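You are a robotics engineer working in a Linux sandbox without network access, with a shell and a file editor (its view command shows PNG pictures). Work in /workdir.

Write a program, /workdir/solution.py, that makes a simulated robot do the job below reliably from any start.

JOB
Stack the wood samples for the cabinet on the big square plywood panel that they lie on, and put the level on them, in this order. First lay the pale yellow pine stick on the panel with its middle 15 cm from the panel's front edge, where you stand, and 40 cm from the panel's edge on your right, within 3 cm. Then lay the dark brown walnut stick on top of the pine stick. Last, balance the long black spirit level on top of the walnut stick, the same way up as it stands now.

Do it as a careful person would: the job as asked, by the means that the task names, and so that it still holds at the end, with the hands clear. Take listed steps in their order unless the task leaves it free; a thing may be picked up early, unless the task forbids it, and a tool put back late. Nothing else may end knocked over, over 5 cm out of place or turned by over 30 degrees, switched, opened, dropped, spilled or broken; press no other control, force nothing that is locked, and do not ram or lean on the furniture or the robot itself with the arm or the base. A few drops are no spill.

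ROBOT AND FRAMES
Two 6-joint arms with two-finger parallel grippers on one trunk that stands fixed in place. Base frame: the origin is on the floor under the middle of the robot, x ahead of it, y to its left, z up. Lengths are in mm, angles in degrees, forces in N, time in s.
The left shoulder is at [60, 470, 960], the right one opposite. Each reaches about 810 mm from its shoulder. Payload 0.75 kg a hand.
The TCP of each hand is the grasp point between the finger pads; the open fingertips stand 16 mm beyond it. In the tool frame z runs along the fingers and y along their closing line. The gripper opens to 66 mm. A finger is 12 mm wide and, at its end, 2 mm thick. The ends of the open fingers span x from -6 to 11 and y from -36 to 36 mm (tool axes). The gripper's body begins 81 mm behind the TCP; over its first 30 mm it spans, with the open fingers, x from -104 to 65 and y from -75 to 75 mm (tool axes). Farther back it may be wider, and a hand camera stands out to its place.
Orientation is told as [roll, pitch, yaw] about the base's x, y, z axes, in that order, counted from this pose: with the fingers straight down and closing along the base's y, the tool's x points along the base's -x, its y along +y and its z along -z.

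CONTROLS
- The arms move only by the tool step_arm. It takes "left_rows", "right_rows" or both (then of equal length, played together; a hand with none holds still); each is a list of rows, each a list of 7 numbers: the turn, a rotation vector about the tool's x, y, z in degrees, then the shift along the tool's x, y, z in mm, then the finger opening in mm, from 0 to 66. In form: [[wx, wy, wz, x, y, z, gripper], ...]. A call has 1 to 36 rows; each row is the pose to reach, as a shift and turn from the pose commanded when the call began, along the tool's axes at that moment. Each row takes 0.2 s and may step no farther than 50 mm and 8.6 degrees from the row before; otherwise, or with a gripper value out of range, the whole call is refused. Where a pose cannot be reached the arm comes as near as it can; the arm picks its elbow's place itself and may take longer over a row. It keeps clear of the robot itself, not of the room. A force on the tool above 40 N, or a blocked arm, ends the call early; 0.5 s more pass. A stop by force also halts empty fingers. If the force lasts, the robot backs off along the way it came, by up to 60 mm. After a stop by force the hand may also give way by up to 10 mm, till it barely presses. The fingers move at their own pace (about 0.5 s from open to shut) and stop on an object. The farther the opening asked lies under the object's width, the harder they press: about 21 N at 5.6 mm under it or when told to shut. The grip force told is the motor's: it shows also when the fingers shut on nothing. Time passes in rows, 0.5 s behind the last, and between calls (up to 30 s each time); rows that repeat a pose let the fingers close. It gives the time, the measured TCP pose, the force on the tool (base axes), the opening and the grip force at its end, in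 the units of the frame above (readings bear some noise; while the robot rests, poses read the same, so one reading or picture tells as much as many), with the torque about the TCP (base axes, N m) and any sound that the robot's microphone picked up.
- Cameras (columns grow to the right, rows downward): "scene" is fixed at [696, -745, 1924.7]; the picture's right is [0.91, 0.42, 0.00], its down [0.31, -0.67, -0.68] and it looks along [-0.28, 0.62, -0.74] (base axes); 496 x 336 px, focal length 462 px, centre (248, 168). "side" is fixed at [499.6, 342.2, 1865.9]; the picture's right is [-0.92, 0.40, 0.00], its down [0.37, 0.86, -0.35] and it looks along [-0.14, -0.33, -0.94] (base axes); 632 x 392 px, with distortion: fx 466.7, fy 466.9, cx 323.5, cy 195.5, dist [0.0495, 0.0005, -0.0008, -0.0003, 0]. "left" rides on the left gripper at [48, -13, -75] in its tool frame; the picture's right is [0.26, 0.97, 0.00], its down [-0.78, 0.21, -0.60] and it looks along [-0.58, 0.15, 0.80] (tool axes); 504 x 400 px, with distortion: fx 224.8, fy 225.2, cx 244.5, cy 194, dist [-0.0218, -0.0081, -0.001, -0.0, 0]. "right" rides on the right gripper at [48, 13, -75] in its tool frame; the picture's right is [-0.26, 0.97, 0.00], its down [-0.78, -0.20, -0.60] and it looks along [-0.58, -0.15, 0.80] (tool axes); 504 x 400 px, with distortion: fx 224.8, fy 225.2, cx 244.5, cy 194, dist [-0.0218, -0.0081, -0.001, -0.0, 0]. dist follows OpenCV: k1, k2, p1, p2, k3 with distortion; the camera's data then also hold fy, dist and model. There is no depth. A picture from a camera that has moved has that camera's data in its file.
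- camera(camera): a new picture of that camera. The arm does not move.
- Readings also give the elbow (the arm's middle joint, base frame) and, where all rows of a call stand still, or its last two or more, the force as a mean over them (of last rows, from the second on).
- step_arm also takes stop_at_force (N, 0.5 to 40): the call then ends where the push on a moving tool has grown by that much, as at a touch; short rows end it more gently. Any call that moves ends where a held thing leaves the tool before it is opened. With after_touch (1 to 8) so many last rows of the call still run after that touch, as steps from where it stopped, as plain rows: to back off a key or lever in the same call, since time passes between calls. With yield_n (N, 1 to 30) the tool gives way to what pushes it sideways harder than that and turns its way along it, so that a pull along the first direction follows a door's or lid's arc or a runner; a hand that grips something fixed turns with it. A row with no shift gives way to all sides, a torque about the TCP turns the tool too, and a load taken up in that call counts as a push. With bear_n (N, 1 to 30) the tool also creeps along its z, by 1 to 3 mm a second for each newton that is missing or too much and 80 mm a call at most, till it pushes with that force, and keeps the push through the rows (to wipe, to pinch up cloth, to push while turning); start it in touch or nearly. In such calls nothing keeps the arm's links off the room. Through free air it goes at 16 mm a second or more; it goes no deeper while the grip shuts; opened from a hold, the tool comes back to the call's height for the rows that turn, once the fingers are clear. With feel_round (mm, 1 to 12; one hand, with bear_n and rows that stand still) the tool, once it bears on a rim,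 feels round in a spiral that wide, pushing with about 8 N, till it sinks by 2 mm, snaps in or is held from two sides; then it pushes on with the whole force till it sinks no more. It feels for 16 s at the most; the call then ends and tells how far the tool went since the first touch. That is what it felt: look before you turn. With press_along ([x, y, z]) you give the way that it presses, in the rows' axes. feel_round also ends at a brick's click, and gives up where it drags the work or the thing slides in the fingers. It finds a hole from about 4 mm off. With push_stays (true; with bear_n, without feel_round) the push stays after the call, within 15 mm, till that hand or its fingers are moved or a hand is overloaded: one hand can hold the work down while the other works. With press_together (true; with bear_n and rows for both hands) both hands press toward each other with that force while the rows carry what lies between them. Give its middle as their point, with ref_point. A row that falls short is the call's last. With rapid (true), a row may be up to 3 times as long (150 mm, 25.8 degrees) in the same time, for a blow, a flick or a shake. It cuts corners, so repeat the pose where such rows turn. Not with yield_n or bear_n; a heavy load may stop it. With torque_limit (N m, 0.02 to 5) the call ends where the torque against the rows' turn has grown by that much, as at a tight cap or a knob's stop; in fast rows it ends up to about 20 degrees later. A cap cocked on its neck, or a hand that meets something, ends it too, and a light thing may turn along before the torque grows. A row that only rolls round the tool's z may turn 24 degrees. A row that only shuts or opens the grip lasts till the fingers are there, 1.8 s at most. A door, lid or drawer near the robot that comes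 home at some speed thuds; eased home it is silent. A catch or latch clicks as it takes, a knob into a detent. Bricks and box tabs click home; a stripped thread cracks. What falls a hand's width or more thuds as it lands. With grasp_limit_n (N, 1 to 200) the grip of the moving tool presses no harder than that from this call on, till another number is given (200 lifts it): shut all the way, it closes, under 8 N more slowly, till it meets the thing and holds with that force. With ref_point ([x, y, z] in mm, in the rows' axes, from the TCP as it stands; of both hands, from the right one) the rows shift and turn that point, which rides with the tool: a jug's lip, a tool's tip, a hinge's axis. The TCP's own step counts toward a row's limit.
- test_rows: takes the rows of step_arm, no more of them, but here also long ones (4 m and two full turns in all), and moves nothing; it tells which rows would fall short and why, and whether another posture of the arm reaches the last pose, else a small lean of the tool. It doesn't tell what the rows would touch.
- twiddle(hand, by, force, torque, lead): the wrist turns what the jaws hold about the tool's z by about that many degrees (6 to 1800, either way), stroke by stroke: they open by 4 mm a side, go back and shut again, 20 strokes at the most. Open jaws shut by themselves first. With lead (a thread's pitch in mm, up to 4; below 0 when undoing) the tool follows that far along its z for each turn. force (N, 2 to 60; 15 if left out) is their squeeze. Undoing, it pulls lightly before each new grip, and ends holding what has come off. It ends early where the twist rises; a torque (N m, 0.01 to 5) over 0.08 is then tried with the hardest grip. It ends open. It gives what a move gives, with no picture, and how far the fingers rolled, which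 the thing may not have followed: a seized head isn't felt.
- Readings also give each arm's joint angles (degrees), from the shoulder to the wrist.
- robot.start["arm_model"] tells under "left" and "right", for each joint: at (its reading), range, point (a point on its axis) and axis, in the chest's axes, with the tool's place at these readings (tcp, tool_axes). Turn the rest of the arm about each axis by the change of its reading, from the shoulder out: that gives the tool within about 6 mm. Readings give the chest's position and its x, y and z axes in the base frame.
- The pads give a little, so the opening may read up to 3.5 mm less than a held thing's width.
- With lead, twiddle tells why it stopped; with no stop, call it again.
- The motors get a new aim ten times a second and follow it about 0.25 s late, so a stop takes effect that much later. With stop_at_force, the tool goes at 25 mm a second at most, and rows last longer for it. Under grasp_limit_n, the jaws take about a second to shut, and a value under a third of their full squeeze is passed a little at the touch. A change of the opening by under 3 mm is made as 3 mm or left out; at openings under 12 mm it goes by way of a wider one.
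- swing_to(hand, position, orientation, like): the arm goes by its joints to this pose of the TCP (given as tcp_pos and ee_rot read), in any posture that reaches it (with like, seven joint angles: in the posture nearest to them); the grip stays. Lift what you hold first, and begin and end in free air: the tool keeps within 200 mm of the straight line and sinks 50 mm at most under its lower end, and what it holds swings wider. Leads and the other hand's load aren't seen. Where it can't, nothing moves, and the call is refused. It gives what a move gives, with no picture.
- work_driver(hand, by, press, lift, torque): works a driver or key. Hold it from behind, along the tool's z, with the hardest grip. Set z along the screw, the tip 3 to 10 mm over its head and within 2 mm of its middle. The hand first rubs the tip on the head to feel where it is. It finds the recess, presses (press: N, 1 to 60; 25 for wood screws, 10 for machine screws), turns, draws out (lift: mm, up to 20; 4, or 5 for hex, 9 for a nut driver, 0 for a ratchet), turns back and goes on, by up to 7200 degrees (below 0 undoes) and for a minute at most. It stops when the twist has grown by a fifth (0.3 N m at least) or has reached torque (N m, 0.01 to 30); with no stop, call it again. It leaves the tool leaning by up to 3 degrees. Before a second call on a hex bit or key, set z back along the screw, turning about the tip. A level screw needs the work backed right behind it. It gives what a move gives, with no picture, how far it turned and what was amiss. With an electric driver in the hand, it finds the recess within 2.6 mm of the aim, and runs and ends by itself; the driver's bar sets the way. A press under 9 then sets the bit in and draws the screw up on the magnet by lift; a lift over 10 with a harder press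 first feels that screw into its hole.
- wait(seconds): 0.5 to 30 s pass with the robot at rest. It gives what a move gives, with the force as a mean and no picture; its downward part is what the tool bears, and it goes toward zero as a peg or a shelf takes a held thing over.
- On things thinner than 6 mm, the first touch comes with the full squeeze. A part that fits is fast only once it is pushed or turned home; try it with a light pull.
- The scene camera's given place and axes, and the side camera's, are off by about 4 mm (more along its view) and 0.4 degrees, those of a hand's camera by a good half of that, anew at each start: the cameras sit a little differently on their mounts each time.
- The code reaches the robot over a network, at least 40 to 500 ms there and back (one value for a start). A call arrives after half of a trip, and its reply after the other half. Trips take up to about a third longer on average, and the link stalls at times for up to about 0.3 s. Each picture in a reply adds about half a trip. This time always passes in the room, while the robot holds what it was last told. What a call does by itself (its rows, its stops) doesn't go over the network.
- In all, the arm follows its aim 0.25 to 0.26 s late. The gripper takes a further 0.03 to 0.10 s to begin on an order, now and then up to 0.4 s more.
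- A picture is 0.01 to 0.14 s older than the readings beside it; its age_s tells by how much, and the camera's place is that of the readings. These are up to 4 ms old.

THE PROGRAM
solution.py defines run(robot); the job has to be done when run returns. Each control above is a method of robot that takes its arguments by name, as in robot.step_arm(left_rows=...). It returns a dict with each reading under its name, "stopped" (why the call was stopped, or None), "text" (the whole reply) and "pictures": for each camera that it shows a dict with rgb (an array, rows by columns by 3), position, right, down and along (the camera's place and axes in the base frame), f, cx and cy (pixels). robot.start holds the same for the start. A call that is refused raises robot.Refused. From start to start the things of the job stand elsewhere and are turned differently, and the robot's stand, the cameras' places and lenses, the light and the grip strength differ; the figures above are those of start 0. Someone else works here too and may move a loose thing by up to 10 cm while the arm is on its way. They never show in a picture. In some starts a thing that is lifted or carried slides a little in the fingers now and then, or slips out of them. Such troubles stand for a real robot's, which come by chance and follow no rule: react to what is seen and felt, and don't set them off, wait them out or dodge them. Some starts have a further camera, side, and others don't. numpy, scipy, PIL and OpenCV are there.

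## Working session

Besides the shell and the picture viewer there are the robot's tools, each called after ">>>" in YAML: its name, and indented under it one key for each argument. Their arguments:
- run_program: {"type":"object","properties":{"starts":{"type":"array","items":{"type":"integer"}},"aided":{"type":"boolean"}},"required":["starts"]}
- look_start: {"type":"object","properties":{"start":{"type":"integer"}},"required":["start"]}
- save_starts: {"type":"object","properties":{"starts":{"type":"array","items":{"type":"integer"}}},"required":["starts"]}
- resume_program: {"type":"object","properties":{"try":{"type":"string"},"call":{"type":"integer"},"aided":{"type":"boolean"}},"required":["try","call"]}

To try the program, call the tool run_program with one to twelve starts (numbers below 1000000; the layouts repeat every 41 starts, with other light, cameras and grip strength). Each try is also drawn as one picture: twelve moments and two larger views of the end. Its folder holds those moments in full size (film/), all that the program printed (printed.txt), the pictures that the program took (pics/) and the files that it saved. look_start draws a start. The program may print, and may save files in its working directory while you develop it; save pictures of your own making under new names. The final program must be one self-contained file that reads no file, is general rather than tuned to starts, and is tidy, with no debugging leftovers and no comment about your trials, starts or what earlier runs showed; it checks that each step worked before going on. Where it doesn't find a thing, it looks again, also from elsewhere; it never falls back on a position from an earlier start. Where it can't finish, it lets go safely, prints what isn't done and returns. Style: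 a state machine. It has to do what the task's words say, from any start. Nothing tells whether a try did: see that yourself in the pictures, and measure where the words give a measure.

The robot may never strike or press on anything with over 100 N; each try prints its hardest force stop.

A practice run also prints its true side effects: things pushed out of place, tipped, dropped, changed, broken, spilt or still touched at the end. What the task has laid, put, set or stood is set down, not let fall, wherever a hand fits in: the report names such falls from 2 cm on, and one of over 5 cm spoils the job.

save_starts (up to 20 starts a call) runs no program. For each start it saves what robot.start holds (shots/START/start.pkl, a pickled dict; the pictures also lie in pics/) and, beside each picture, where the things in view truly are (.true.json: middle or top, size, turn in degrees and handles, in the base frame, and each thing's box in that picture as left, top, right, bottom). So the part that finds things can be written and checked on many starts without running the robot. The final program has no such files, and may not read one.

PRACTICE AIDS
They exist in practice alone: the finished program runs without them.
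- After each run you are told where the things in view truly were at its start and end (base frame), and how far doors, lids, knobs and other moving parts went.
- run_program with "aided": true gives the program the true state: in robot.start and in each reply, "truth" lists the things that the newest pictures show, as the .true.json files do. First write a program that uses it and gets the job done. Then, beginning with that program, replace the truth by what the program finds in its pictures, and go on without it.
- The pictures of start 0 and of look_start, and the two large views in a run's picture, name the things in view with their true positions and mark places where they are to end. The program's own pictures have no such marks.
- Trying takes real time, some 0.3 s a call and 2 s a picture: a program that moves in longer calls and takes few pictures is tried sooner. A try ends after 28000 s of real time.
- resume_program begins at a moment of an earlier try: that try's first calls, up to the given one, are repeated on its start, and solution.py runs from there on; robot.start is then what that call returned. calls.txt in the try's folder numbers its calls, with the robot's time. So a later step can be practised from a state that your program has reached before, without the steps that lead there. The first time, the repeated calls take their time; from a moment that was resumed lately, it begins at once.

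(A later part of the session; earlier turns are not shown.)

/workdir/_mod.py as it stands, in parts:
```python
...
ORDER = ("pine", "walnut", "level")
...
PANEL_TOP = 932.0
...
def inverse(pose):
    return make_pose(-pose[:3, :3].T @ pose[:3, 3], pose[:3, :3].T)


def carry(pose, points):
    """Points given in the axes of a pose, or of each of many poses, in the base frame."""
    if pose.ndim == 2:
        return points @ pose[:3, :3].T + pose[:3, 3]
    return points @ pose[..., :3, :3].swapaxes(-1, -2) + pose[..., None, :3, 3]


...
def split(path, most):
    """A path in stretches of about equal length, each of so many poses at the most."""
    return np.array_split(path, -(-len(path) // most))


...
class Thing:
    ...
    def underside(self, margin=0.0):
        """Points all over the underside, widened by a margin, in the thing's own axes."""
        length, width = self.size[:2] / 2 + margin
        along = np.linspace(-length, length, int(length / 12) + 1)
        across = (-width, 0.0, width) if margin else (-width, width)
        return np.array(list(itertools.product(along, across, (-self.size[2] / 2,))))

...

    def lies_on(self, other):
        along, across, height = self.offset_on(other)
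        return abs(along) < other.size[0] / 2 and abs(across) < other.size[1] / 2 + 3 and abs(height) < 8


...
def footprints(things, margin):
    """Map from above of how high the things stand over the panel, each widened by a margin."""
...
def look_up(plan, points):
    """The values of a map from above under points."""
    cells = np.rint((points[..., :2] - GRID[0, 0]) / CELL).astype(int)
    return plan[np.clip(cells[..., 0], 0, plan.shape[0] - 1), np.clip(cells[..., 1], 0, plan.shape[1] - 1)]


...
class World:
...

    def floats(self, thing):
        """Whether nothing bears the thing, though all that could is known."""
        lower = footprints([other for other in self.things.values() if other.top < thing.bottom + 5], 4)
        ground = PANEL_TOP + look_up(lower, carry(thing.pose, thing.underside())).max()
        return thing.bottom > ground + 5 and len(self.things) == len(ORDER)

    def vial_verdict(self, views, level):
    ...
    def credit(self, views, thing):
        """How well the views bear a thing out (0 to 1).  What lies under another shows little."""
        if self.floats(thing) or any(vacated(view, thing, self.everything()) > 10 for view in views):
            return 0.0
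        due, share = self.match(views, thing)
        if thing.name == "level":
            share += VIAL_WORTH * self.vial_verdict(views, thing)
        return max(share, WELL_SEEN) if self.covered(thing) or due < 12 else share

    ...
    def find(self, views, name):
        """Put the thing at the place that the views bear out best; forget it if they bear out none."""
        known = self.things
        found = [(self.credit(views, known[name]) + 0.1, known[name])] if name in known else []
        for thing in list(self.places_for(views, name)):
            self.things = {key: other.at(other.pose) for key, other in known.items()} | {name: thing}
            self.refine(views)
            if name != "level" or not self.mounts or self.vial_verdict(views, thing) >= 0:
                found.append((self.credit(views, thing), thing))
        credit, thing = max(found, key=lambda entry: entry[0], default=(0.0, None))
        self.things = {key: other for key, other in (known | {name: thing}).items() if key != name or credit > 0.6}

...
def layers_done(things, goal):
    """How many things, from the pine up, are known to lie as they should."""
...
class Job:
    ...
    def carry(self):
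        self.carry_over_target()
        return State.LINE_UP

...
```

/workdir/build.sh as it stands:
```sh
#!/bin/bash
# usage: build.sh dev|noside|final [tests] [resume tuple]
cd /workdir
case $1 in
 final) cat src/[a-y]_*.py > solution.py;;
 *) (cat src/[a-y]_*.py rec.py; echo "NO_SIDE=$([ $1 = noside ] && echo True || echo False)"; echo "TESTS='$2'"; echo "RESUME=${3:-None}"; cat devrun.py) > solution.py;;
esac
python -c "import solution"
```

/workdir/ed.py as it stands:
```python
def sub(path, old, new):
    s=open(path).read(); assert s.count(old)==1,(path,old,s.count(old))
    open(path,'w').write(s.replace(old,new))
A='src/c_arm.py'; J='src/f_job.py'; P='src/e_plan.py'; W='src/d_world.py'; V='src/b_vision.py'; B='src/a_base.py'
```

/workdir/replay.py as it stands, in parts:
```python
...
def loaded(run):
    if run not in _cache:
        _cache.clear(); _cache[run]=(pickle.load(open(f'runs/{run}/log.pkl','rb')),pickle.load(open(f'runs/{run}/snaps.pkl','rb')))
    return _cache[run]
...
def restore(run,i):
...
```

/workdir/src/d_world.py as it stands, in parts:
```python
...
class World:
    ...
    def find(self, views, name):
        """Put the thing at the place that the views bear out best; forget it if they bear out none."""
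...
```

View /workdir/v/a.png

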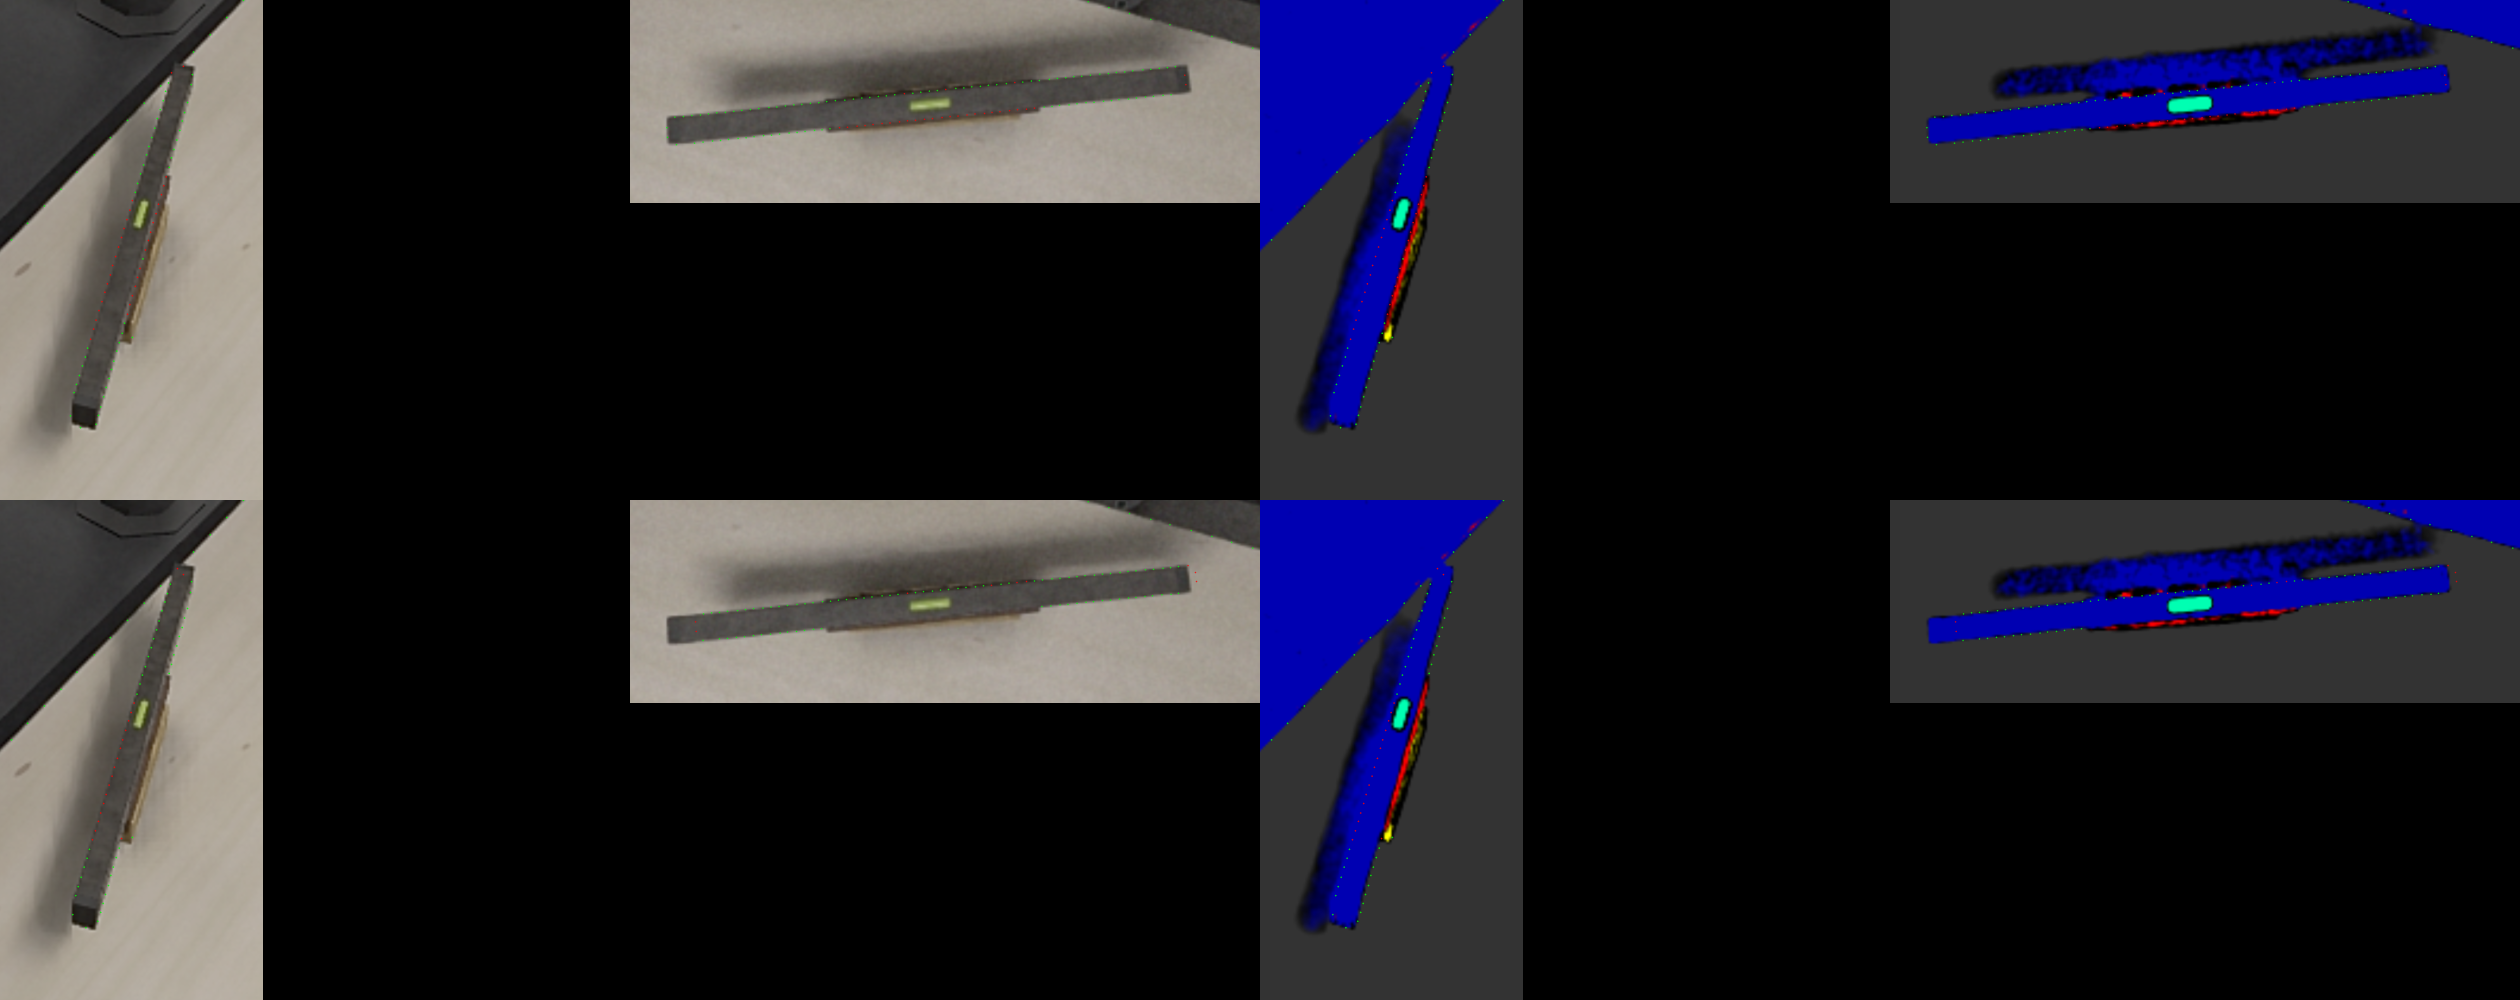

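```bash
cd /workdir && export OMP_NUM_THREADS=1 && python - <<'E'
from ed import *
sub(B,"""    def lies_on(self, other):
""","""    def cuts_into(self, other):
        core = carry(inverse(other.pose) @ self.pose, self.underside(-6.0) * (1, 1, 0))
        return np.all(np.abs(core) < other.size / 2, 1).any()

    def lies_on(self, other):
""")
sub(W,"""    def floats(self, thing):
        \"\"\"Whether nothing bears the thing, though all that could is known.\"\"\"
        lower = footprints([other for other in self.things.values() if other.top < thing.bottom + 5], 4)
        ground = PANEL_TOP + look_up(lower, carry(thing.pose, thing.underside())).max()
        return thing.bottom > ground + 5 and len(self.things) == len(ORDER)
""","""    def impossible(self, thing):
        \"\"\"Whether the thing would float, or reach into one that is lighter in colour and so more surely seen.\"\"\"
        lower = footprints([other for other in self.things.values() if other.top < thing.bottom + 5], 4)
        ground = PANEL_TOP + look_up(lower, carry(thing.pose, thing.underside())).max()
        floats = thing.bottom > ground + 5 and len(self.things) == len(ORDER)
        return floats or any(map(thing.cuts_into, filter(None, map(self.things.get, ORDER[:ORDER.index(thing.name)]))))
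""")
sub(W,"if self.floats(thing) or","if self.impossible(thing) or")
E
grep -n "floats" src/*.py | cut -c1-100; awk 'length>120' src/*.py
cat > t40.py <<'E'
"""replay surveys, compare with truth: t40.py prefix [last]"""
from replay import *
import glob,os
from multiprocessing import Pool
def one(run):
    cv2.setNumThreads(1); log,snaps=loaded(run); out=[]; n=0
    idx=[i for i,s in enumerate(snaps) if s[0]=='survey' and s[4]['mounts']]
    if 'last' in sys.argv: idx=idx[-1:]
    for i in idx:
        w,go,T,_=restore(run,i); go(); n+=1
        if T is None: continue
        bad=[(k,(w.things[k].middle-T[k].middle) if k in w.things else 'LOST') for k in ORDER if k in T and (k not in w.things or np.linalg.norm(w.things[k].middle-T[k].middle)>12)]
        if bad: out.append((i,bad))
    return run,n,out
if __name__=='__main__':
    runs=[os.path.basename(d) for p in sys.argv[1].split(',') for d in sorted(glob.glob(f'runs/{p}*')) if os.path.exists(d+'/snaps.pkl')]; N=0
    with Pool(2) as p:
        for run,n,out in p.imap(one,runs):
            N+=n
            if out: print(run,n,out,flush=True)
    print(N,'surveys')
E
python - <<'E'
from replay import *
for i in (21,22,23):
    w,go,T,name=restore('039_start174',i); go(); print({n:t.middle for n,t in w.things.items()},layers_done(w.things,w.goal))
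E
time timeout 540 python t40.py 036,037
```

```text
src/d_world.py:84:        floats = thing.bottom > ground + 5 and len(self.things) == len(ORDER)
src/d_world.py:85:        return floats or any(map(thing.cuts_into, filter(None, map(self.things.get
{'level': array([ 401.9,  -33.9, 1031.6]), 'walnut': array([402.3, -34.5, 993.3]), 'pine': array([401.8, -36.8, 955.1])} 3
{'level': array([ 402.,  -34., 1032.]), 'walnut': array([402.3, -34.5, 993.3]), 'pine': array([401.7, -36.8, 955.1])} 3
{'level': array([ 402.,  -34., 1031.]), 'walnut': array([402.3, -34.5, 993.3]), 'pine': array([401.7, -36.7, 955.1])} 3
036_start72 21 [(28, [('level', 'LOST')]), (29, [('level', 'LOST')]), (41, [('level', array([-2. , 14.8, -0.9]))]), (44, [('level', array([-3.4, 12.1,  0. ]))]), (45, [('level', array([-2.9, 12.6,  0. ]))]), (48, [('level', array([-2.4, 12.7,  0. ]))]), (49, [('level', array([-2.4, 12.7,  0. ]))]), (52, [('level', array([-2., 13.,  0.]))]), (53, [('level', array([-2.5, 12.7,  0. ]))])]
036_start74 16 [(32, [('level', 'LOST')]), (33, [('level', 'LOST')])]
036_start75 17 [(33, [('level', 'LOST')]), (34, [('level', 'LOST')])]
037_start47 11 [(4, [('pine', array([ 3.8, 13.9, -0. ])), ('level', array([ 6.9, 10.5,  0. ]))]), (6, [('pine', array([ 3.8, 13.8,  0. ])), ('level', array([ 6.9, 10.5,  0. ]))]), (7, [('pine', array([ 3.9, 13.8, -0. ])), ('level', array([ 6.9, 10.5,  0. ]))]), (9, [('pine', array([ 3.6, 13.8,  0. ])), ('level', array([ 6.9, 10.5,  0. ]))]), (10, [('pine', array([ 3.8, 13.9,  0. ])), ('level', array([ 6.9, 10.5,  0. ]))]), (13, [('level', array([ 6.9, 10.5,  0. ]))]), (19, [('level', array([ 6.9, 10.5,  0. ]))]), (25, [('level', array([ 6.8, 10.5,  0. ]))]), (27, [('level', array([ 6.6, 10.4,  0. ]))]), (28, [('level', array([ 6.9, 10.5,  0. ]))]), (34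, [('level', array([ 5.9, 12. ,  0.6]))])]
037_start49 11 [(7, [('pine', array([12.9,  0.1,  0. ])), ('walnut', array([12.9, -2. ,  0.2])), ('level', array([13. ,  2.6,  0. ]))]), (9, [('walnut', array([ 80.5, -43.4,   0.2])), ('level', array([13.2,  2.4,  0. ]))]), (10, [('pine', array([12.8,  0.1, -0. ])), ('walnut', array([12.8, -2. ,  0.2])), ('level', array([13. ,  2.4,  0. ]))]), (12, [('pine', array([13.4,  0.2, -0. ])), ('walnut', array([12.5, -2.1,  0.2])), ('level', array([12.9,  2.2,  0. ]))]), (13, [('pine', array([12.9,  0.2, -0. ])), ('walnut', array([12.9, -2. ,  0.2])), ('level', array([13. ,  2.4,  0. ]))]), (16, [('pine', array([12.9,  0. , -0. ])), ('level', array([13. ,  2.4,  0. ]))]), (22, [('pine', array([13.3,  0.1, -0. ])), ('walnut', array([12.4, -1.2,  0.3])), ('level', array([13. ,  2.4,  0. ]))]), (24, [('pine', array([12.7, -1.1, -0. ])), ('walnut', array([13.4, -2. ,  0.3])), ('level', array([15.3,  5.7,  0. ]))]), (25, [('pine', array([12.9, -0.8, -0. ])), ('walnut', array([12.6, -1. ,  0.3])), ('level', array([13. ,  2.3,  0. ]))]), (28, [('pine', array([12.6, -0.4, -0. ])), ('walnut', array([12.6, -1.1,  0.3])), ('level', array([12.6, -0.8,  0. ]))]), (34, [('level', array([15.2, -1.6,  0.5]))])]
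037_start51 10 [(22, [('level', array([-4.1, 11.6,  0. ]))]), (25, [('level', array([-4.2, 11.6,  0. ]))])]
037_start73 10 [(3, [('pine', 'LOST')]), (4, [('pine', array([-7.5, 12.2, -3.5]))])]
261 surveys
real	4m21.617s
user	8m15.703s
sys	0m3.400s
```

```bash
cd /workdir && f(){ r=$1; shift; for i in "$@"; do grep "SURVEY\[$i\]\|LOOK\[$i\]" runs/$r/trace.txt | sed -E 's/ sd \[[^]]*\]//; s/corner True goal \[[^]]*\]//; s/ +/ /g' | cut -c1-230; done; }; f 036_start72 28 29 30; f 036_start74 32 33 34; f 036_start75 33 34 35; echo; f 037_start49 7 8 9 10 11; echo; grep -n "TEST\|UPSET" runs/037_start73/trace.txt | head -5; f 037_start73 0 1 2 3 4 5 6 7 8 9
```

```text
 SURVEY[28] 13.7s w(449,17,993|89.1) p(447,23,955|-90.4) TRUTH p(452,19,955|270.0 t0.0) w(453,12,993|89.0 t0.0) l(482,705,944|-1.0 t90.0)
 SURVEY[29] 7.0s w(449,17,993|89.1) p(447,23,955|-90.4) TRUTH p(452,19,955|270.0 t0.0) w(453,12,993|89.0 t0.0) l(482,705,944|-1.0 t90.0)
 SURVEY[30] 7.8s w(449,17,993|89.1) p(447,23,955|-90.4) l(481,716,944|-1.3) TRUTH p(452,19,955|270.0 t0.0) w(453,12,993|89.0 t0.0) l(482,705,944|-1.0 t90.0)
 SURVEY[32] 16.7s w(402,-124,993|-69.7) p(405,-126,955|-69.4) TRUTH p(406,-130,955|-69.0 t0.0) w(403,-128,993|-70.0 t0.0) l(463,-443,944|13.0 t90.0)
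 SURVEY[33] 8.9s w(402,-125,993|-69.7) p(405,-125,955|-69.5) TRUTH p(406,-130,955|-69.0 t0.0) w(403,-128,993|-70.0 t0.0) l(463,-443,944|13.0 t90.0)
 SURVEY[34] 9.4s w(402,-125,993|-69.7) p(405,-125,955|-69.4) l(464,-440,944|-166.8) TRUTH p(406,-130,955|-69.0 t0.0) w(403,-128,993|-70.0 t0.0) l(463,-443,944|13.0 t90.0)
 SURVEY[33] 13.4s w(401,-34,993|50.7) p(399,-34,955|50.4) TRUTH p(402,-32,955|50.0 t0.0) w(404,-32,993|51.0 t0.0) l(451,-280,944|-153.0 t90.0)
 SURVEY[34] 6.2s w(401,-34,993|50.7) p(399,-34,955|50.4) TRUTH p(402,-32,955|50.0 t0.0) w(404,-32,993|51.0 t0.0) l(451,-280,944|-153.0 t90.0)
 SURVEY[35] 8.1s w(401,-34,993|50.7) p(400,-34,955|50.7) l(449,-282,944|-153.5) TRUTH p(402,-32,955|50.0 t0.0) w(404,-32,993|51.0 t0.0) l(451,-280,944|-153.0 t90.0)

 SURVEY[7] 0.3s l(700,179,955|76.9) w(474,-110,947|148.2) p(514,62,955|-49.7) TRUTH p(501,62,955|-50.0 t0.0) w(461,-108,947|-32.0 t0.0) l(687,176,955|77.0 t0.0)
 LOOK[8] 0.5s ['walnut', 'walnut'] err [18.3 2.9 0.1 -1.2 0.8 2.3] l(700,178,955|77.1) w(569,-94,947|-27.9) p(513,63,955|-49.6) TRUTH p(501,62,955|-50.0 t0.0) w(461,-108,947|-32.0 t0.0) l(687,176,955|77.0 t0.0)
 SURVEY[9] 1.2s l(700,178,955|76.9) p(513,64,955|-49.6) w(542,-151,947|149.1) TRUTH p(501,62,955|-50.0 t0.0) w(461,-108,947|-32.0 t0.0) l(687,176,955|77.0 t0.0)
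 SURVEY[10] 0.8s l(700,178,955|76.9) p(514,62,955|-49.8) w(474,-110,947|148.2) TRUTH p(501,62,955|-50.0 t0.0) w(461,-108,947|-32.0 t0.0) l(687,176,955|77.0 t0.0)
 LOOK[11] 0.5s ['walnut', 'walnut'] err [ 3.4 -0.9 1.4 -0.4 -1.6 2.2] l(700,177,955|77.3) p(512,63,955|-50.0) w(504,-78,947|144.9) TRUTH p(501,62,955|-50.0 t0.0) w(461,-108,947|-32.0 t0.0) l(687,176,955|77.0 t0.0)

18:TEST shift pine 53
22:UPSET the pine was not where it had been
49:UPSET the fingers did not get round the pine
67:TEST shift pine 42
71:UPSET the pine was not where it had been
 SURVEY[0] 1.5s l(583,-69,955|105.9) w(356,-215,947|144.7) p(400,264,955|-0.6) TRUTH p(403,259,955|0.0 t0.0) w(364,-219,947|145.0 t0.0) l(589,-72,955|-74.0 t0.0)
 SURVEY[1] 0.5s l(583,-67,955|106.0) w(356,-212,947|144.5) p(399,268,955|-0.5) TRUTH p(403,259,955|0.0 t0.0) w(364,-219,947|145.0 t0.0) l(589,-72,955|-74.0 t0.0)
 LOOK[2] 0.4s ['pine'] err [0.0 0.0 0.0 0.0 0.0 0.0] l(583,-66,955|106.0) w(356,-212,947|144.6) p(444,295,955|11.6) TRUTH p(403,259,955|0.0 t0.0) w(364,-219,947|145.0 t0.0) l(589,-72,955|-74.0 t0.0)
 SURVEY[3] 5.2s l(583,-66,955|106.0) w(356,-212,947|144.7) TRUTH p(403,259,955|0.0 t0.0) w(364,-219,947|145.0 t0.0) l(589,-72,955|-74.0 t0.0)
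 SURVEY[4] 2.1s l(583,-66,955|106.0) w(356,-212,947|144.7) p(396,271,951|-0.6) TRUTH p(403,259,955|0.0 t0.0) w(364,-219,947|145.0 t0.0) l(589,-72,955|-74.0 t0.0)
 LOOK[5] 0.5s [] err [-20.7 5.3 18.9 -0.6 1.3 -1.1] l(583,-66,955|106.0) w(356,-212,947|144.7) p(396,271,951|-0.4) TRUTH p(403,259,955|0.0 t0.0) w(364,-219,947|145.0 t0.0) l(589,-72,955|-74.0 t0.0)
 LOOK[6] 0.2s [] err [-19.3 6.1 19.9 -0.7 1.3 -1.0] l(583,-66,955|106.2) w(356,-212,947|144.7) p(396,271,951|-0.4) TRUTH p(403,259,955|0.0 t0.0) w(364,-219,947|145.0 t0.0) l(589,-72,955|-74.0 t0.0)
 SURVEY[7] 4.8s l(583,-66,955|106.0) w(356,-212,947|144.7) p(397,268,955|-0.6) TRUTH p(402,260,955|0.0 t0.0) w(364,-219,947|145.0 t0.0) l(589,-72,955|-74.0 t0.0)
 SURVEY[8] 0.4s l(583,-66,955|106.0) w(356,-212,947|144.7) p(398,268,955|-0.8) TRUTH p(402,260,955|0.0 t0.0) w(364,-219,947|145.0 t0.0) l(589,-72,955|-74.0 t0.0)
 LOOK[9] 0.3s ['pine', 'pine'] err [-13.4 3.7 7.1 -1.9 0.9 -0.8] l(583,-66,955|106.0) w(356,-212,947|144.7) p(384,308,955|1.5) TRUTH p(402,260,955|0.0 t0.0) w(364,-219,947|145.0 t0.0) l(589,-72,955|-74.0 t0.0)
```

```bash
cd /workdir && export OMP_NUM_THREADS=1 && python - <<'E'
from ed import *
sub(W,"""                found.append((self.credit(views, thing), thing))
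""","""                unlikely = name == "pine" and thing.size[1] > thing.size[2]  # on its side, it looks much the same
                found.append((self.credit(views, thing) - 0.1 * unlikely, thing))
""")
sub(W,"""        floats = thing.bottom > ground + 5 and len(self.things) == len(ORDER)
        return floats or any(map(thing.cuts_into, filter(None, map(self.things.get, ORDER[:ORDER.index(thing.name)]))))
""","""        lighter = [other for name, other in self.things.items() if ORDER.index(name) < ORDER.index(thing.name)]
        return thing.bottom > ground + 5 and len(self.things) == len(ORDER) or any(map(thing.cuts_into, lighter))
""")
E
awk 'length>120' src/*.py
python - <<'E'
from replay import *
for run,i in (('039_start174',21),('037_start73',4),('037_start73',3),('035_start73',19),('035_start73',18)):
    w,go,T,name=restore(run,i); cr=w.credit
    def cr2(views,t):
        c=cr(views,t)
        if t.name=='pine': print('   ',t.middle,t.size[2],'%.2f'%c)
        return c
    w.credit=cr2; go(); print(run,i,{n:t.middle for n,t in w.things.items()},'true pine',T['pine'].middle)
E
time timeout 500 python t40.py 028,027,026 last
```

```text
    [401.8 -36.8 955.1] 46.0 1.00
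    [401.8 -36.8 955.1] 46.0 1.00
039_start174 21 {'level': array([ 401.9,  -33.9, 1031.6]), 'walnut': array([402.3, -34.5, 993.3]), 'pine': array([401.8, -36.8, 955.1])} true pine [404. -33. 955.]
    [ 442.4  226.9 1001. ] 46.0 0.00
    [428.  240.1 986. ] 46.0 0.00
    [398.6 267.6 955. ] 46.0 0.93
    [442.6 229.1 997.5] 39.0 0.00
    [427.6 243.3 982.5] 39.0 0.00
    [395.5 271.2 951.5] 39.0 0.96
    [398.6 267.6 955. ] 46.0 0.93
037_start73 4 {'level': array([583.1, -66.3, 955. ]), 'walnut': array([ 356.4, -212.4,  947.2]), 'pine': array([398.5, 267.6, 955. ])} true pine [403. 259. 955.]
    [ 442.2  226.9 1001. ] 46.0 0.00
    [428.  240.1 986. ] 46.0 0.00
    [399.  267.7 955. ] 46.0 0.56
    [441.2 229.2 997.5] 39.0 0.00
    [427.3 243.3 982.5] 39.0 0.00
    [396.7 271.2 951.5] 39.0 0.40
    [ 442.2  226.9 1001. ] 46.0 0.00
    [428.  240.1 986. ] 46.0 0.00
    [399.  267.7 955. ] 46.0 0.56
    [441.2 229.2 997.5] 39.0 0.00
    [427.2 243.3 982.5] 39.0 0.00
    [395.6 271.3 951.5] 39.0 0.41
037_start73 3 {'level': array([583.1, -66.2, 955. ]), 'walnut': array([ 356.3, -212.3,  947.3])} true pine [403. 259. 955.]
    [362.7 -31.4 951.5] 39.0 1.00
    [362.7 -31.4 951.5] 39.0 1.00
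035_start73 19 {'walnut': array([321.5, -28.5, 947.3]), 'pine': array([362.7, -31.4, 951.5]), 'level': array([524.6, -82.9, 955. ])} true pine [367. -32. 951.]
    [398.9 -32.4 954.8] 46.0 0.00
    [398.9 -32.4 954.8] 46.0 0.00
    [ 359.1  -39.4 1001. ] 46.0 0.00
    [365.  -34.5 955. ] 46.0 0.89
    [380.9 -43.7 982.5] 39.0 0.00
    [362.8 -32.1 951.5] 39.0 1.00
    [362.8 -32.1 951.5] 39.0 1.00
035_start73 18 {'walnut': array([320.2, -27.7, 947.3]), 'pine': array([362.8, -32.1, 951.5]), 'level': array([524.6, -82.6, 955. ])} true pine [367. -32. 951.]
25 surveys
real	0m11.942s
user	0m21.223s
sys	0m1.026s
```

```bash
cd /workdir && export OMP_NUM_THREADS=1 && sed -i 's/- 0.1 \* unlikely/- 0.07 * unlikely/' src/d_world.py && cat > t41.py <<'E'
"""final survey: forced re-find of the level with each camera set"""
from replay import *
import glob,os
from multiprocessing import Pool
def one(run):
    cv2.setNumThreads(1); log,snaps=loaded(run); out=[]
    idx=[i for i,s in enumerate(snaps) if s[0]=='survey' and 'level' in s[4]['things'] and s[4]['things']['level'][1][2,3]>1025 and not s[2]][:1]
    for i in idx:
        for cams in (['scene'],['scene','side']):
            w,go,T,_=restore(run,i)
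            if len(cams)>len(w.body.fixed_cameras): continue
            w.body.fixed_cameras=cams; w.first_views=[]; go()
            c=w.credit(w.views,w.things['level']) if 'level' in w.things else 0; d1=layers_done(w.things,w.goal)
            w.find(w.views,'level'); out.append((len(cams),round(float(c),2),d1,layers_done(w.things,w.goal)))
    return run,out
if __name__=='__main__':
    runs=[os.path.basename(d) for d in sorted(glob.glob('runs/0[23]*')) if os.path.exists(d+'/snaps.pkl') and os.path.exists(d+'/log.pkl') and int(d[5:8])>=25]; C=[]
    with Pool(2) as p:
        for run,out in p.imap(one,runs):
            C+=out
            if any(o[2]<3 or o[3]<3 or o[1]<0.75 for o in out): print(run,out,flush=True)
    C=np.array(C); print(len(C),[np.percentile(C[C[:,0]==n,1]*100,[0,5,25,50]) for n in (1,2)])
E
time timeout 570 python t41.py
```

```text
109 [array([ 78. ,  84.2,  96.2, 111.5]), array([ 81. ,  83.6,  94. , 106. ])]
real	2m52.069s
user	5m21.340s
sys	0m3.242s
```

```bash
cd /workdir && ./build.sh final && awk 'length>120' solution.py; cp solution.py final_040.py; cp -r src src_bak040; grep -c "_pickle\|Recorder" solution.py
```

```text
0
```

>>> run_program:
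  starts: [176,177,178,179,180,181,182,183,184,185,186,187]

```text
start 176: the program ran to its end; ended at 192 s after 165 calls; force stops 0; side effects: none; picture: runs/040_start176/film.png
truly, at the start (base frame, mm): pine offcut middle [377.0, 141.0, 955.0], turned -90.0 degrees; square plywood panel middle [1064.0, 389.0, 926.0], turned -89.0 degrees; walnut offcut middle [486.0, -173.0, 947.0], turned 64.0 degrees; spirit level middle [650.0, -44.0, 955.0], turned -107.0 degrees; tape measure middle [500.0, 380.0, 965.0], turned -90.0 degrees
truly, at the end (base frame, mm): pine offcut middle [455.0, 18.0, 955.0], turned 161.0 degrees; square plywood panel middle [1064.0, 389.0, 926.0], turned -89.0 degrees; walnut offcut middle [455.0, 21.0, 993.0], turned 71.0 degrees; spirit level middle [454.0, 23.0, 1031.0], turned -111.0 degrees; tape measure middle [500.0, 380.0, 965.0], turned -90.0 degrees

start 177: the program ran to its end; ended at 336 s after 263 calls; force stops 0; side effects: none; picture: runs/040_start177/film.png
truly, at the start (base frame, mm): pine offcut middle [517.0, 104.0, 955.0], turned -90.0 degrees; square plywood panel middle [1064.0, 389.0, 926.0], turned -89.0 degrees; walnut offcut middle [533.0, -104.0, 947.0], turned 143.0 degrees; spirit level middle [487.0, 38.0, 955.0], turned 5.0 degrees; tape measure middle [500.0, 380.0, 965.0], turned -90.0 degrees
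truly, at the end (base frame, mm): pine offcut middle [455.0, 19.0, 955.0], turned -161.0 degrees; square plywood panel middle [1064.0, 389.0, 926.0], turned -89.0 degrees; walnut offcut middle [456.0, 18.0, 993.0], turned 109.0 degrees; spirit level middle [454.0, 17.0, 1031.0], turned -71.0 degrees; tape measure middle [500.0, 380.0, 965.0], turned -90.0 degrees

start 178: the program ran to its end; ended at 263 s after 225 calls; force stops 0; side effects: none; picture: runs/040_start178/film.png
truly, at the start (base frame, mm): pine offcut middle [356.0, 131.0, 955.0], turned -90.0 degrees; square plywood panel middle [1014.0, 339.0, 926.0], turned -89.0 degrees; walnut offcut middle [463.0, -145.0, 947.0], turned 103.0 degrees; spirit level middle [582.0, -12.0, 955.0], turned -79.0 degrees; tape measure middle [450.0, 330.0, 965.0], turned -90.0 degrees
truly, at the end (base frame, mm): pine offcut middle [404.0, -32.0, 955.0], turned 180.0 degrees; square plywood panel middle [1014.0, 339.0, 926.0], turned -89.0 degrees; walnut offcut middle [406.0, -32.0, 993.0], turned 90.0 degrees; spirit level middle [408.0, -32.0, 1031.0], turned -91.0 degrees; tape measure middle [450.0, 330.0, 965.0], turned -90.0 degrees

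start 179: the program ran to its end; ended at 286 s after 220 calls; force stops 0; side effects: none; picture: runs/040_start179/film.png
truly, at the start (base frame, mm): pine offcut middle [502.0, 102.0, 955.0], turned -90.0 degrees; square plywood panel middle [1114.0, 239.0, 926.0], turned -89.0 degrees; walnut offcut middle [594.0, -257.0, 947.0], turned 93.0 degrees; spirit level middle [532.0, -190.0, 955.0], turned 87.0 degrees; tape measure middle [550.0, 230.0, 965.0], turned -90.0 degrees
truly, at the end (base frame, mm): pine offcut middle [506.0, -129.0, 955.0], turned 130.0 degrees; square plywood panel middle [1114.0, 239.0, 926.0], turned -89.0 degrees; walnut offcut middle [509.0, -128.0, 993.0], turned 40.0 degrees; spirit level middle [510.0, -127.0, 1031.0], turned 40.0 degrees

start 180: the program ran to its end; ended at 350 s after 263 calls; force stops 0; side effects: none; picture: runs/040_start180/film.png
truly, at the start (base frame, mm): pine offcut middle [574.0, 220.0, 955.0], turned -90.0 degrees; square plywood panel middle [1114.0, 339.0, 926.0], turned -89.0 degrees; walnut offcut middle [490.0, -233.0, 947.0], turned 6.0 degrees; spirit level middle [576.0, -25.0, 955.0], turned 145.0 degrees
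truly, at the end (base frame, mm): pine offcut middle [507.0, -29.0, 955.0], turned 140.0 degrees; square plywood panel middle [1114.0, 339.0, 926.0], turned -89.0 degrees; walnut offcut middle [510.0, -27.0, 993.0], turned 50.0 degrees; spirit level middle [508.0, -24.0, 1031.0], turned 50.0 degrees

start 181: the program ran to its end; ended at 216 s after 178 calls; force stops 0; side effects: none; picture: runs/040_start181/film.png
truly, at the start (base frame, mm): pine offcut middle [390.0, 37.0, 955.0], turned -90.0 degrees; square plywood panel middle [1064.0, 289.0, 926.0], turned -89.0 degrees; walnut offcut middle [538.0, -193.0, 947.0], turned 81.0 degrees; spirit level middle [649.0, -155.0, 955.0], turned 94.0 degrees; tape measure middle [500.0, 280.0, 965.0], turned -90.0 degrees
truly, at the end (base frame, mm): pine offcut middle [456.0, -79.0, 955.0], turned -49.0 degrees; square plywood panel middle [1064.0, 289.0, 926.0], turned -89.0 degrees; walnut offcut middle [458.0, -76.0, 993.0], turned 41.0 degrees; spirit level middle [459.0, -76.0, 1031.0], turned 41.0 degrees

start 182: the program ran to its end; ended at 342 s after 226 calls; force stops 0; side effects: none; picture: runs/040_start182/film.png
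truly, at the start (base frame, mm): pine offcut middle [509.0, 258.0, 955.0], turned -90.0 degrees; square plywood panel middle [1014.0, 339.0, 926.0], turned -89.0 degrees; walnut offcut middle [359.0, -87.0, 947.0], turned -61.0 degrees; spirit level middle [517.0, -49.0, 955.0], turned -89.0 degrees; tape measure middle [450.0, 330.0, 965.0], turned -90.0 degrees
truly, at the end (base frame, mm): pine offcut middle [405.0, -29.0, 955.0], turned 142.0 degrees; square plywood panel middle [1014.0, 339.0, 926.0], turned -89.0 degrees; walnut offcut middle [405.0, -28.0, 993.0], turned -127.0 degrees; spirit level middle [404.0, -28.0, 1031.0], turned -127.0 degrees; tape measure middle [450.0, 330.0, 965.0], turned -90.0 degrees

start 183: the program ran to its end; ended at 213 s after 177 calls; force stops 0; side effects: none; picture: runs/040_start183/film.png
truly, at the start (base frame, mm): pine offcut middle [413.0, 123.0, 955.0], turned -90.0 degrees; square plywood panel middle [1064.0, 389.0, 926.0], turned -89.0 degrees; walnut offcut middle [506.0, -209.0, 947.0], turned 87.0 degrees; spirit level middle [621.0, 76.0, 955.0], turned -100.0 degrees; tape measure middle [500.0, 380.0, 965.0], turned -90.0 degrees
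truly, at the end (base frame, mm): pine offcut middle [454.0, 17.0, 955.0], turned -179.0 degrees; square plywood panel middle [1064.0, 389.0, 926.0], turned -89.0 degrees; walnut offcut middle [454.0, 22.0, 993.0], turned 92.0 degrees; spirit level middle [452.0, 17.0, 1031.0], turned -87.0 degrees; tape measure middle [500.0, 380.0, 965.0], turned -90.0 degrees

start 184: the program ran to its end; ended at 233 s after 200 calls; force stops 0; side effects: none; picture: runs/040_start184/film.png
truly, at the start (base frame, mm): pine offcut middle [458.0, 251.0, 955.0], turned -90.0 degrees; square plywood panel middle [1064.0, 339.0, 926.0], turned -89.0 degrees; walnut offcut middle [425.0, -57.0, 947.0], turned -126.0 degrees; spirit level middle [612.0, 2.0, 955.0], turned -89.0 degrees; tape measure middle [500.0, 330.0, 965.0], turned -90.0 degrees
truly, at the end (base frame, mm): pine offcut middle [456.0, -36.0, 955.0], turned -140.0 degrees; square plywood panel middle [1064.0, 339.0, 926.0], turned -89.0 degrees; walnut offcut middle [457.0, -37.0, 993.0], turned -50.0 degrees; spirit level middle [455.0, -38.0, 1031.0], turned -50.0 degrees; tape measure middle [500.0, 330.0, 965.0], turned -90.0 degrees

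start 185: the program ran to its end; ended at 223 s after 167 calls; force stops 0; side effects: none; picture: runs/040_start185/film.png
truly, at the start (base frame, mm): pine offcut middle [496.0, 251.0, 955.0], turned -90.0 degrees; square plywood panel middle [1014.0, 339.0, 926.0], turned -89.0 degrees; walnut offcut middle [414.0, -255.0, 947.0], turned 81.0 degrees; spirit level middle [514.0, -58.0, 955.0], turned -91.0 degrees; tape measure middle [450.0, 330.0, 965.0], turned -90.0 degrees
truly, at the end (base frame, mm): pine offcut middle [409.0, -32.0, 955.0], turned 0.0 degrees; square plywood panel middle [1014.0, 339.0, 926.0], turned -89.0 degrees; walnut offcut middle [410.0, -32.0, 993.0], turned 91.0 degrees; spirit level middle [410.0, -30.0, 1031.0], turned -89.0 degrees; tape measure middle [450.0, 330.0, 965.0], turned -90.0 degrees

start 186: the program ran to its end; ended at 233 s after 191 calls; force stops 0; side effects: none; picture: runs/040_start186/film.png
truly, at the start (base frame, mm): pine offcut middle [351.0, 169.0, 955.0], turned -90.0 degrees; square plywood panel middle [1014.0, 389.0, 926.0], turned -89.0 degrees; walnut offcut middle [394.0, -75.0, 947.0], turned -35.0 degrees; spirit level middle [591.0, 79.0, 955.0], turned -76.0 degrees; tape measure middle [450.0, 380.0, 965.0], turned -90.0 degrees
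truly, at the end (base frame, mm): pine offcut middle [401.0, 16.0, 955.0], turned -140.0 degrees; square plywood panel middle [1014.0, 389.0, 926.0], turned -89.0 degrees; walnut offcut middle [402.0, 14.0, 993.0], turned -50.0 degrees; spirit level middle [403.0, 13.0, 1031.0], turned -50.0 degrees; tape measure middle [450.0, 380.0, 965.0], turned -90.0 degrees

start 187: the program ran to its end; ended at 380 s after 259 calls; force stops 0; side effects: none; picture: runs/040_start187/film.png
truly, at the start (base frame, mm): pine offcut middle [479.0, 109.0, 955.0], turned -90.0 degrees; square plywood panel middle [1114.0, 239.0, 926.0], turned -89.0 degrees; walnut offcut middle [550.0, -182.0, 947.0], turned 136.0 degrees; spirit level middle [699.0, -116.0, 955.0], turned 100.0 degrees; tape measure middle [550.0, 230.0, 965.0], turned -90.0 degrees
truly, at the end (base frame, mm): pine offcut middle [506.0, -129.0, 955.0], turned 129.0 degrees; square plywood panel middle [1114.0, 239.0, 926.0], turned -89.0 degrees; walnut offcut middle [507.0, -128.0, 993.0], turned -140.0 degrees; spirit level middle [506.0, -128.0, 1031.0], turned 40.0 degrees
```

```bash
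cd /workdir; cmp solution.py final_040.py && echo same; ls; ls -d */ | head -80
```

```text
same
_mod.py
bench.py
build.sh
colstat.py
data.py
dev.py
devrun.py
dump.py
dump2.py
e1.py
e2.py
e3.py
e4.py
e5.py
e6.py
ed.py
exp1.py
exp2.py
exp3.py
final_029.py
final_038.py
final_040.py
gaps.py
lib0.py
loop.py
loopt.py
mont.py
pics
plot.py
reach.py
rec.py
replay.py
res.py
runs
seg.py
shots
solution.py
src
src_bak017
src_bak018
src_bak024
src_bak027
src_bak033
src_bak036
src_bak038
src_bak040
start0
summ.py
t1.py
t10.py
t11.py
t12.py
t13.py
t14.py
t15.py
t16.py
t17.py
t18.py
t19.py
t2.py
t20.py
t21.py
t22.py
t23.py
t24.py
t25.py
t26.py
t27.py
t28.py
t29.py
t3.py
t30.py
t31.py
t32.py
t33.py
t34.py
t35.py
t36.py
t37.py
t38.py
t39.py
t4.py
t40.py
t41.py
t5.py
t6.py
t7.py
t8.py
t9.py
tr.sh
v
pics/
runs/
shots/
src/
src_bak017/
src_bak018/
src_bak024/
src_bak027/
src_bak033/
src_bak036/
src_bak038/
src_bak040/
start0/
v/
```

```bash
cd /workdir; ls runs | tail -30; ls runs/$(ls runs | tail -1)
```

```text
037_start64
037_start72
037_start73
037_start75
037_start77
038_start164
038_start165
038_start166
038_start167
038_start168
038_start169
038_start170
038_start171
038_start172
038_start173
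038_start174
038_start175
039_start174
040_start176
040_start177
040_start178
040_start179
040_start180
040_start181
040_start182
040_start183
040_start184
040_start185
040_start186
040_start187
calls.txt
film
film.png
pics
printed.txt
solution.py
```

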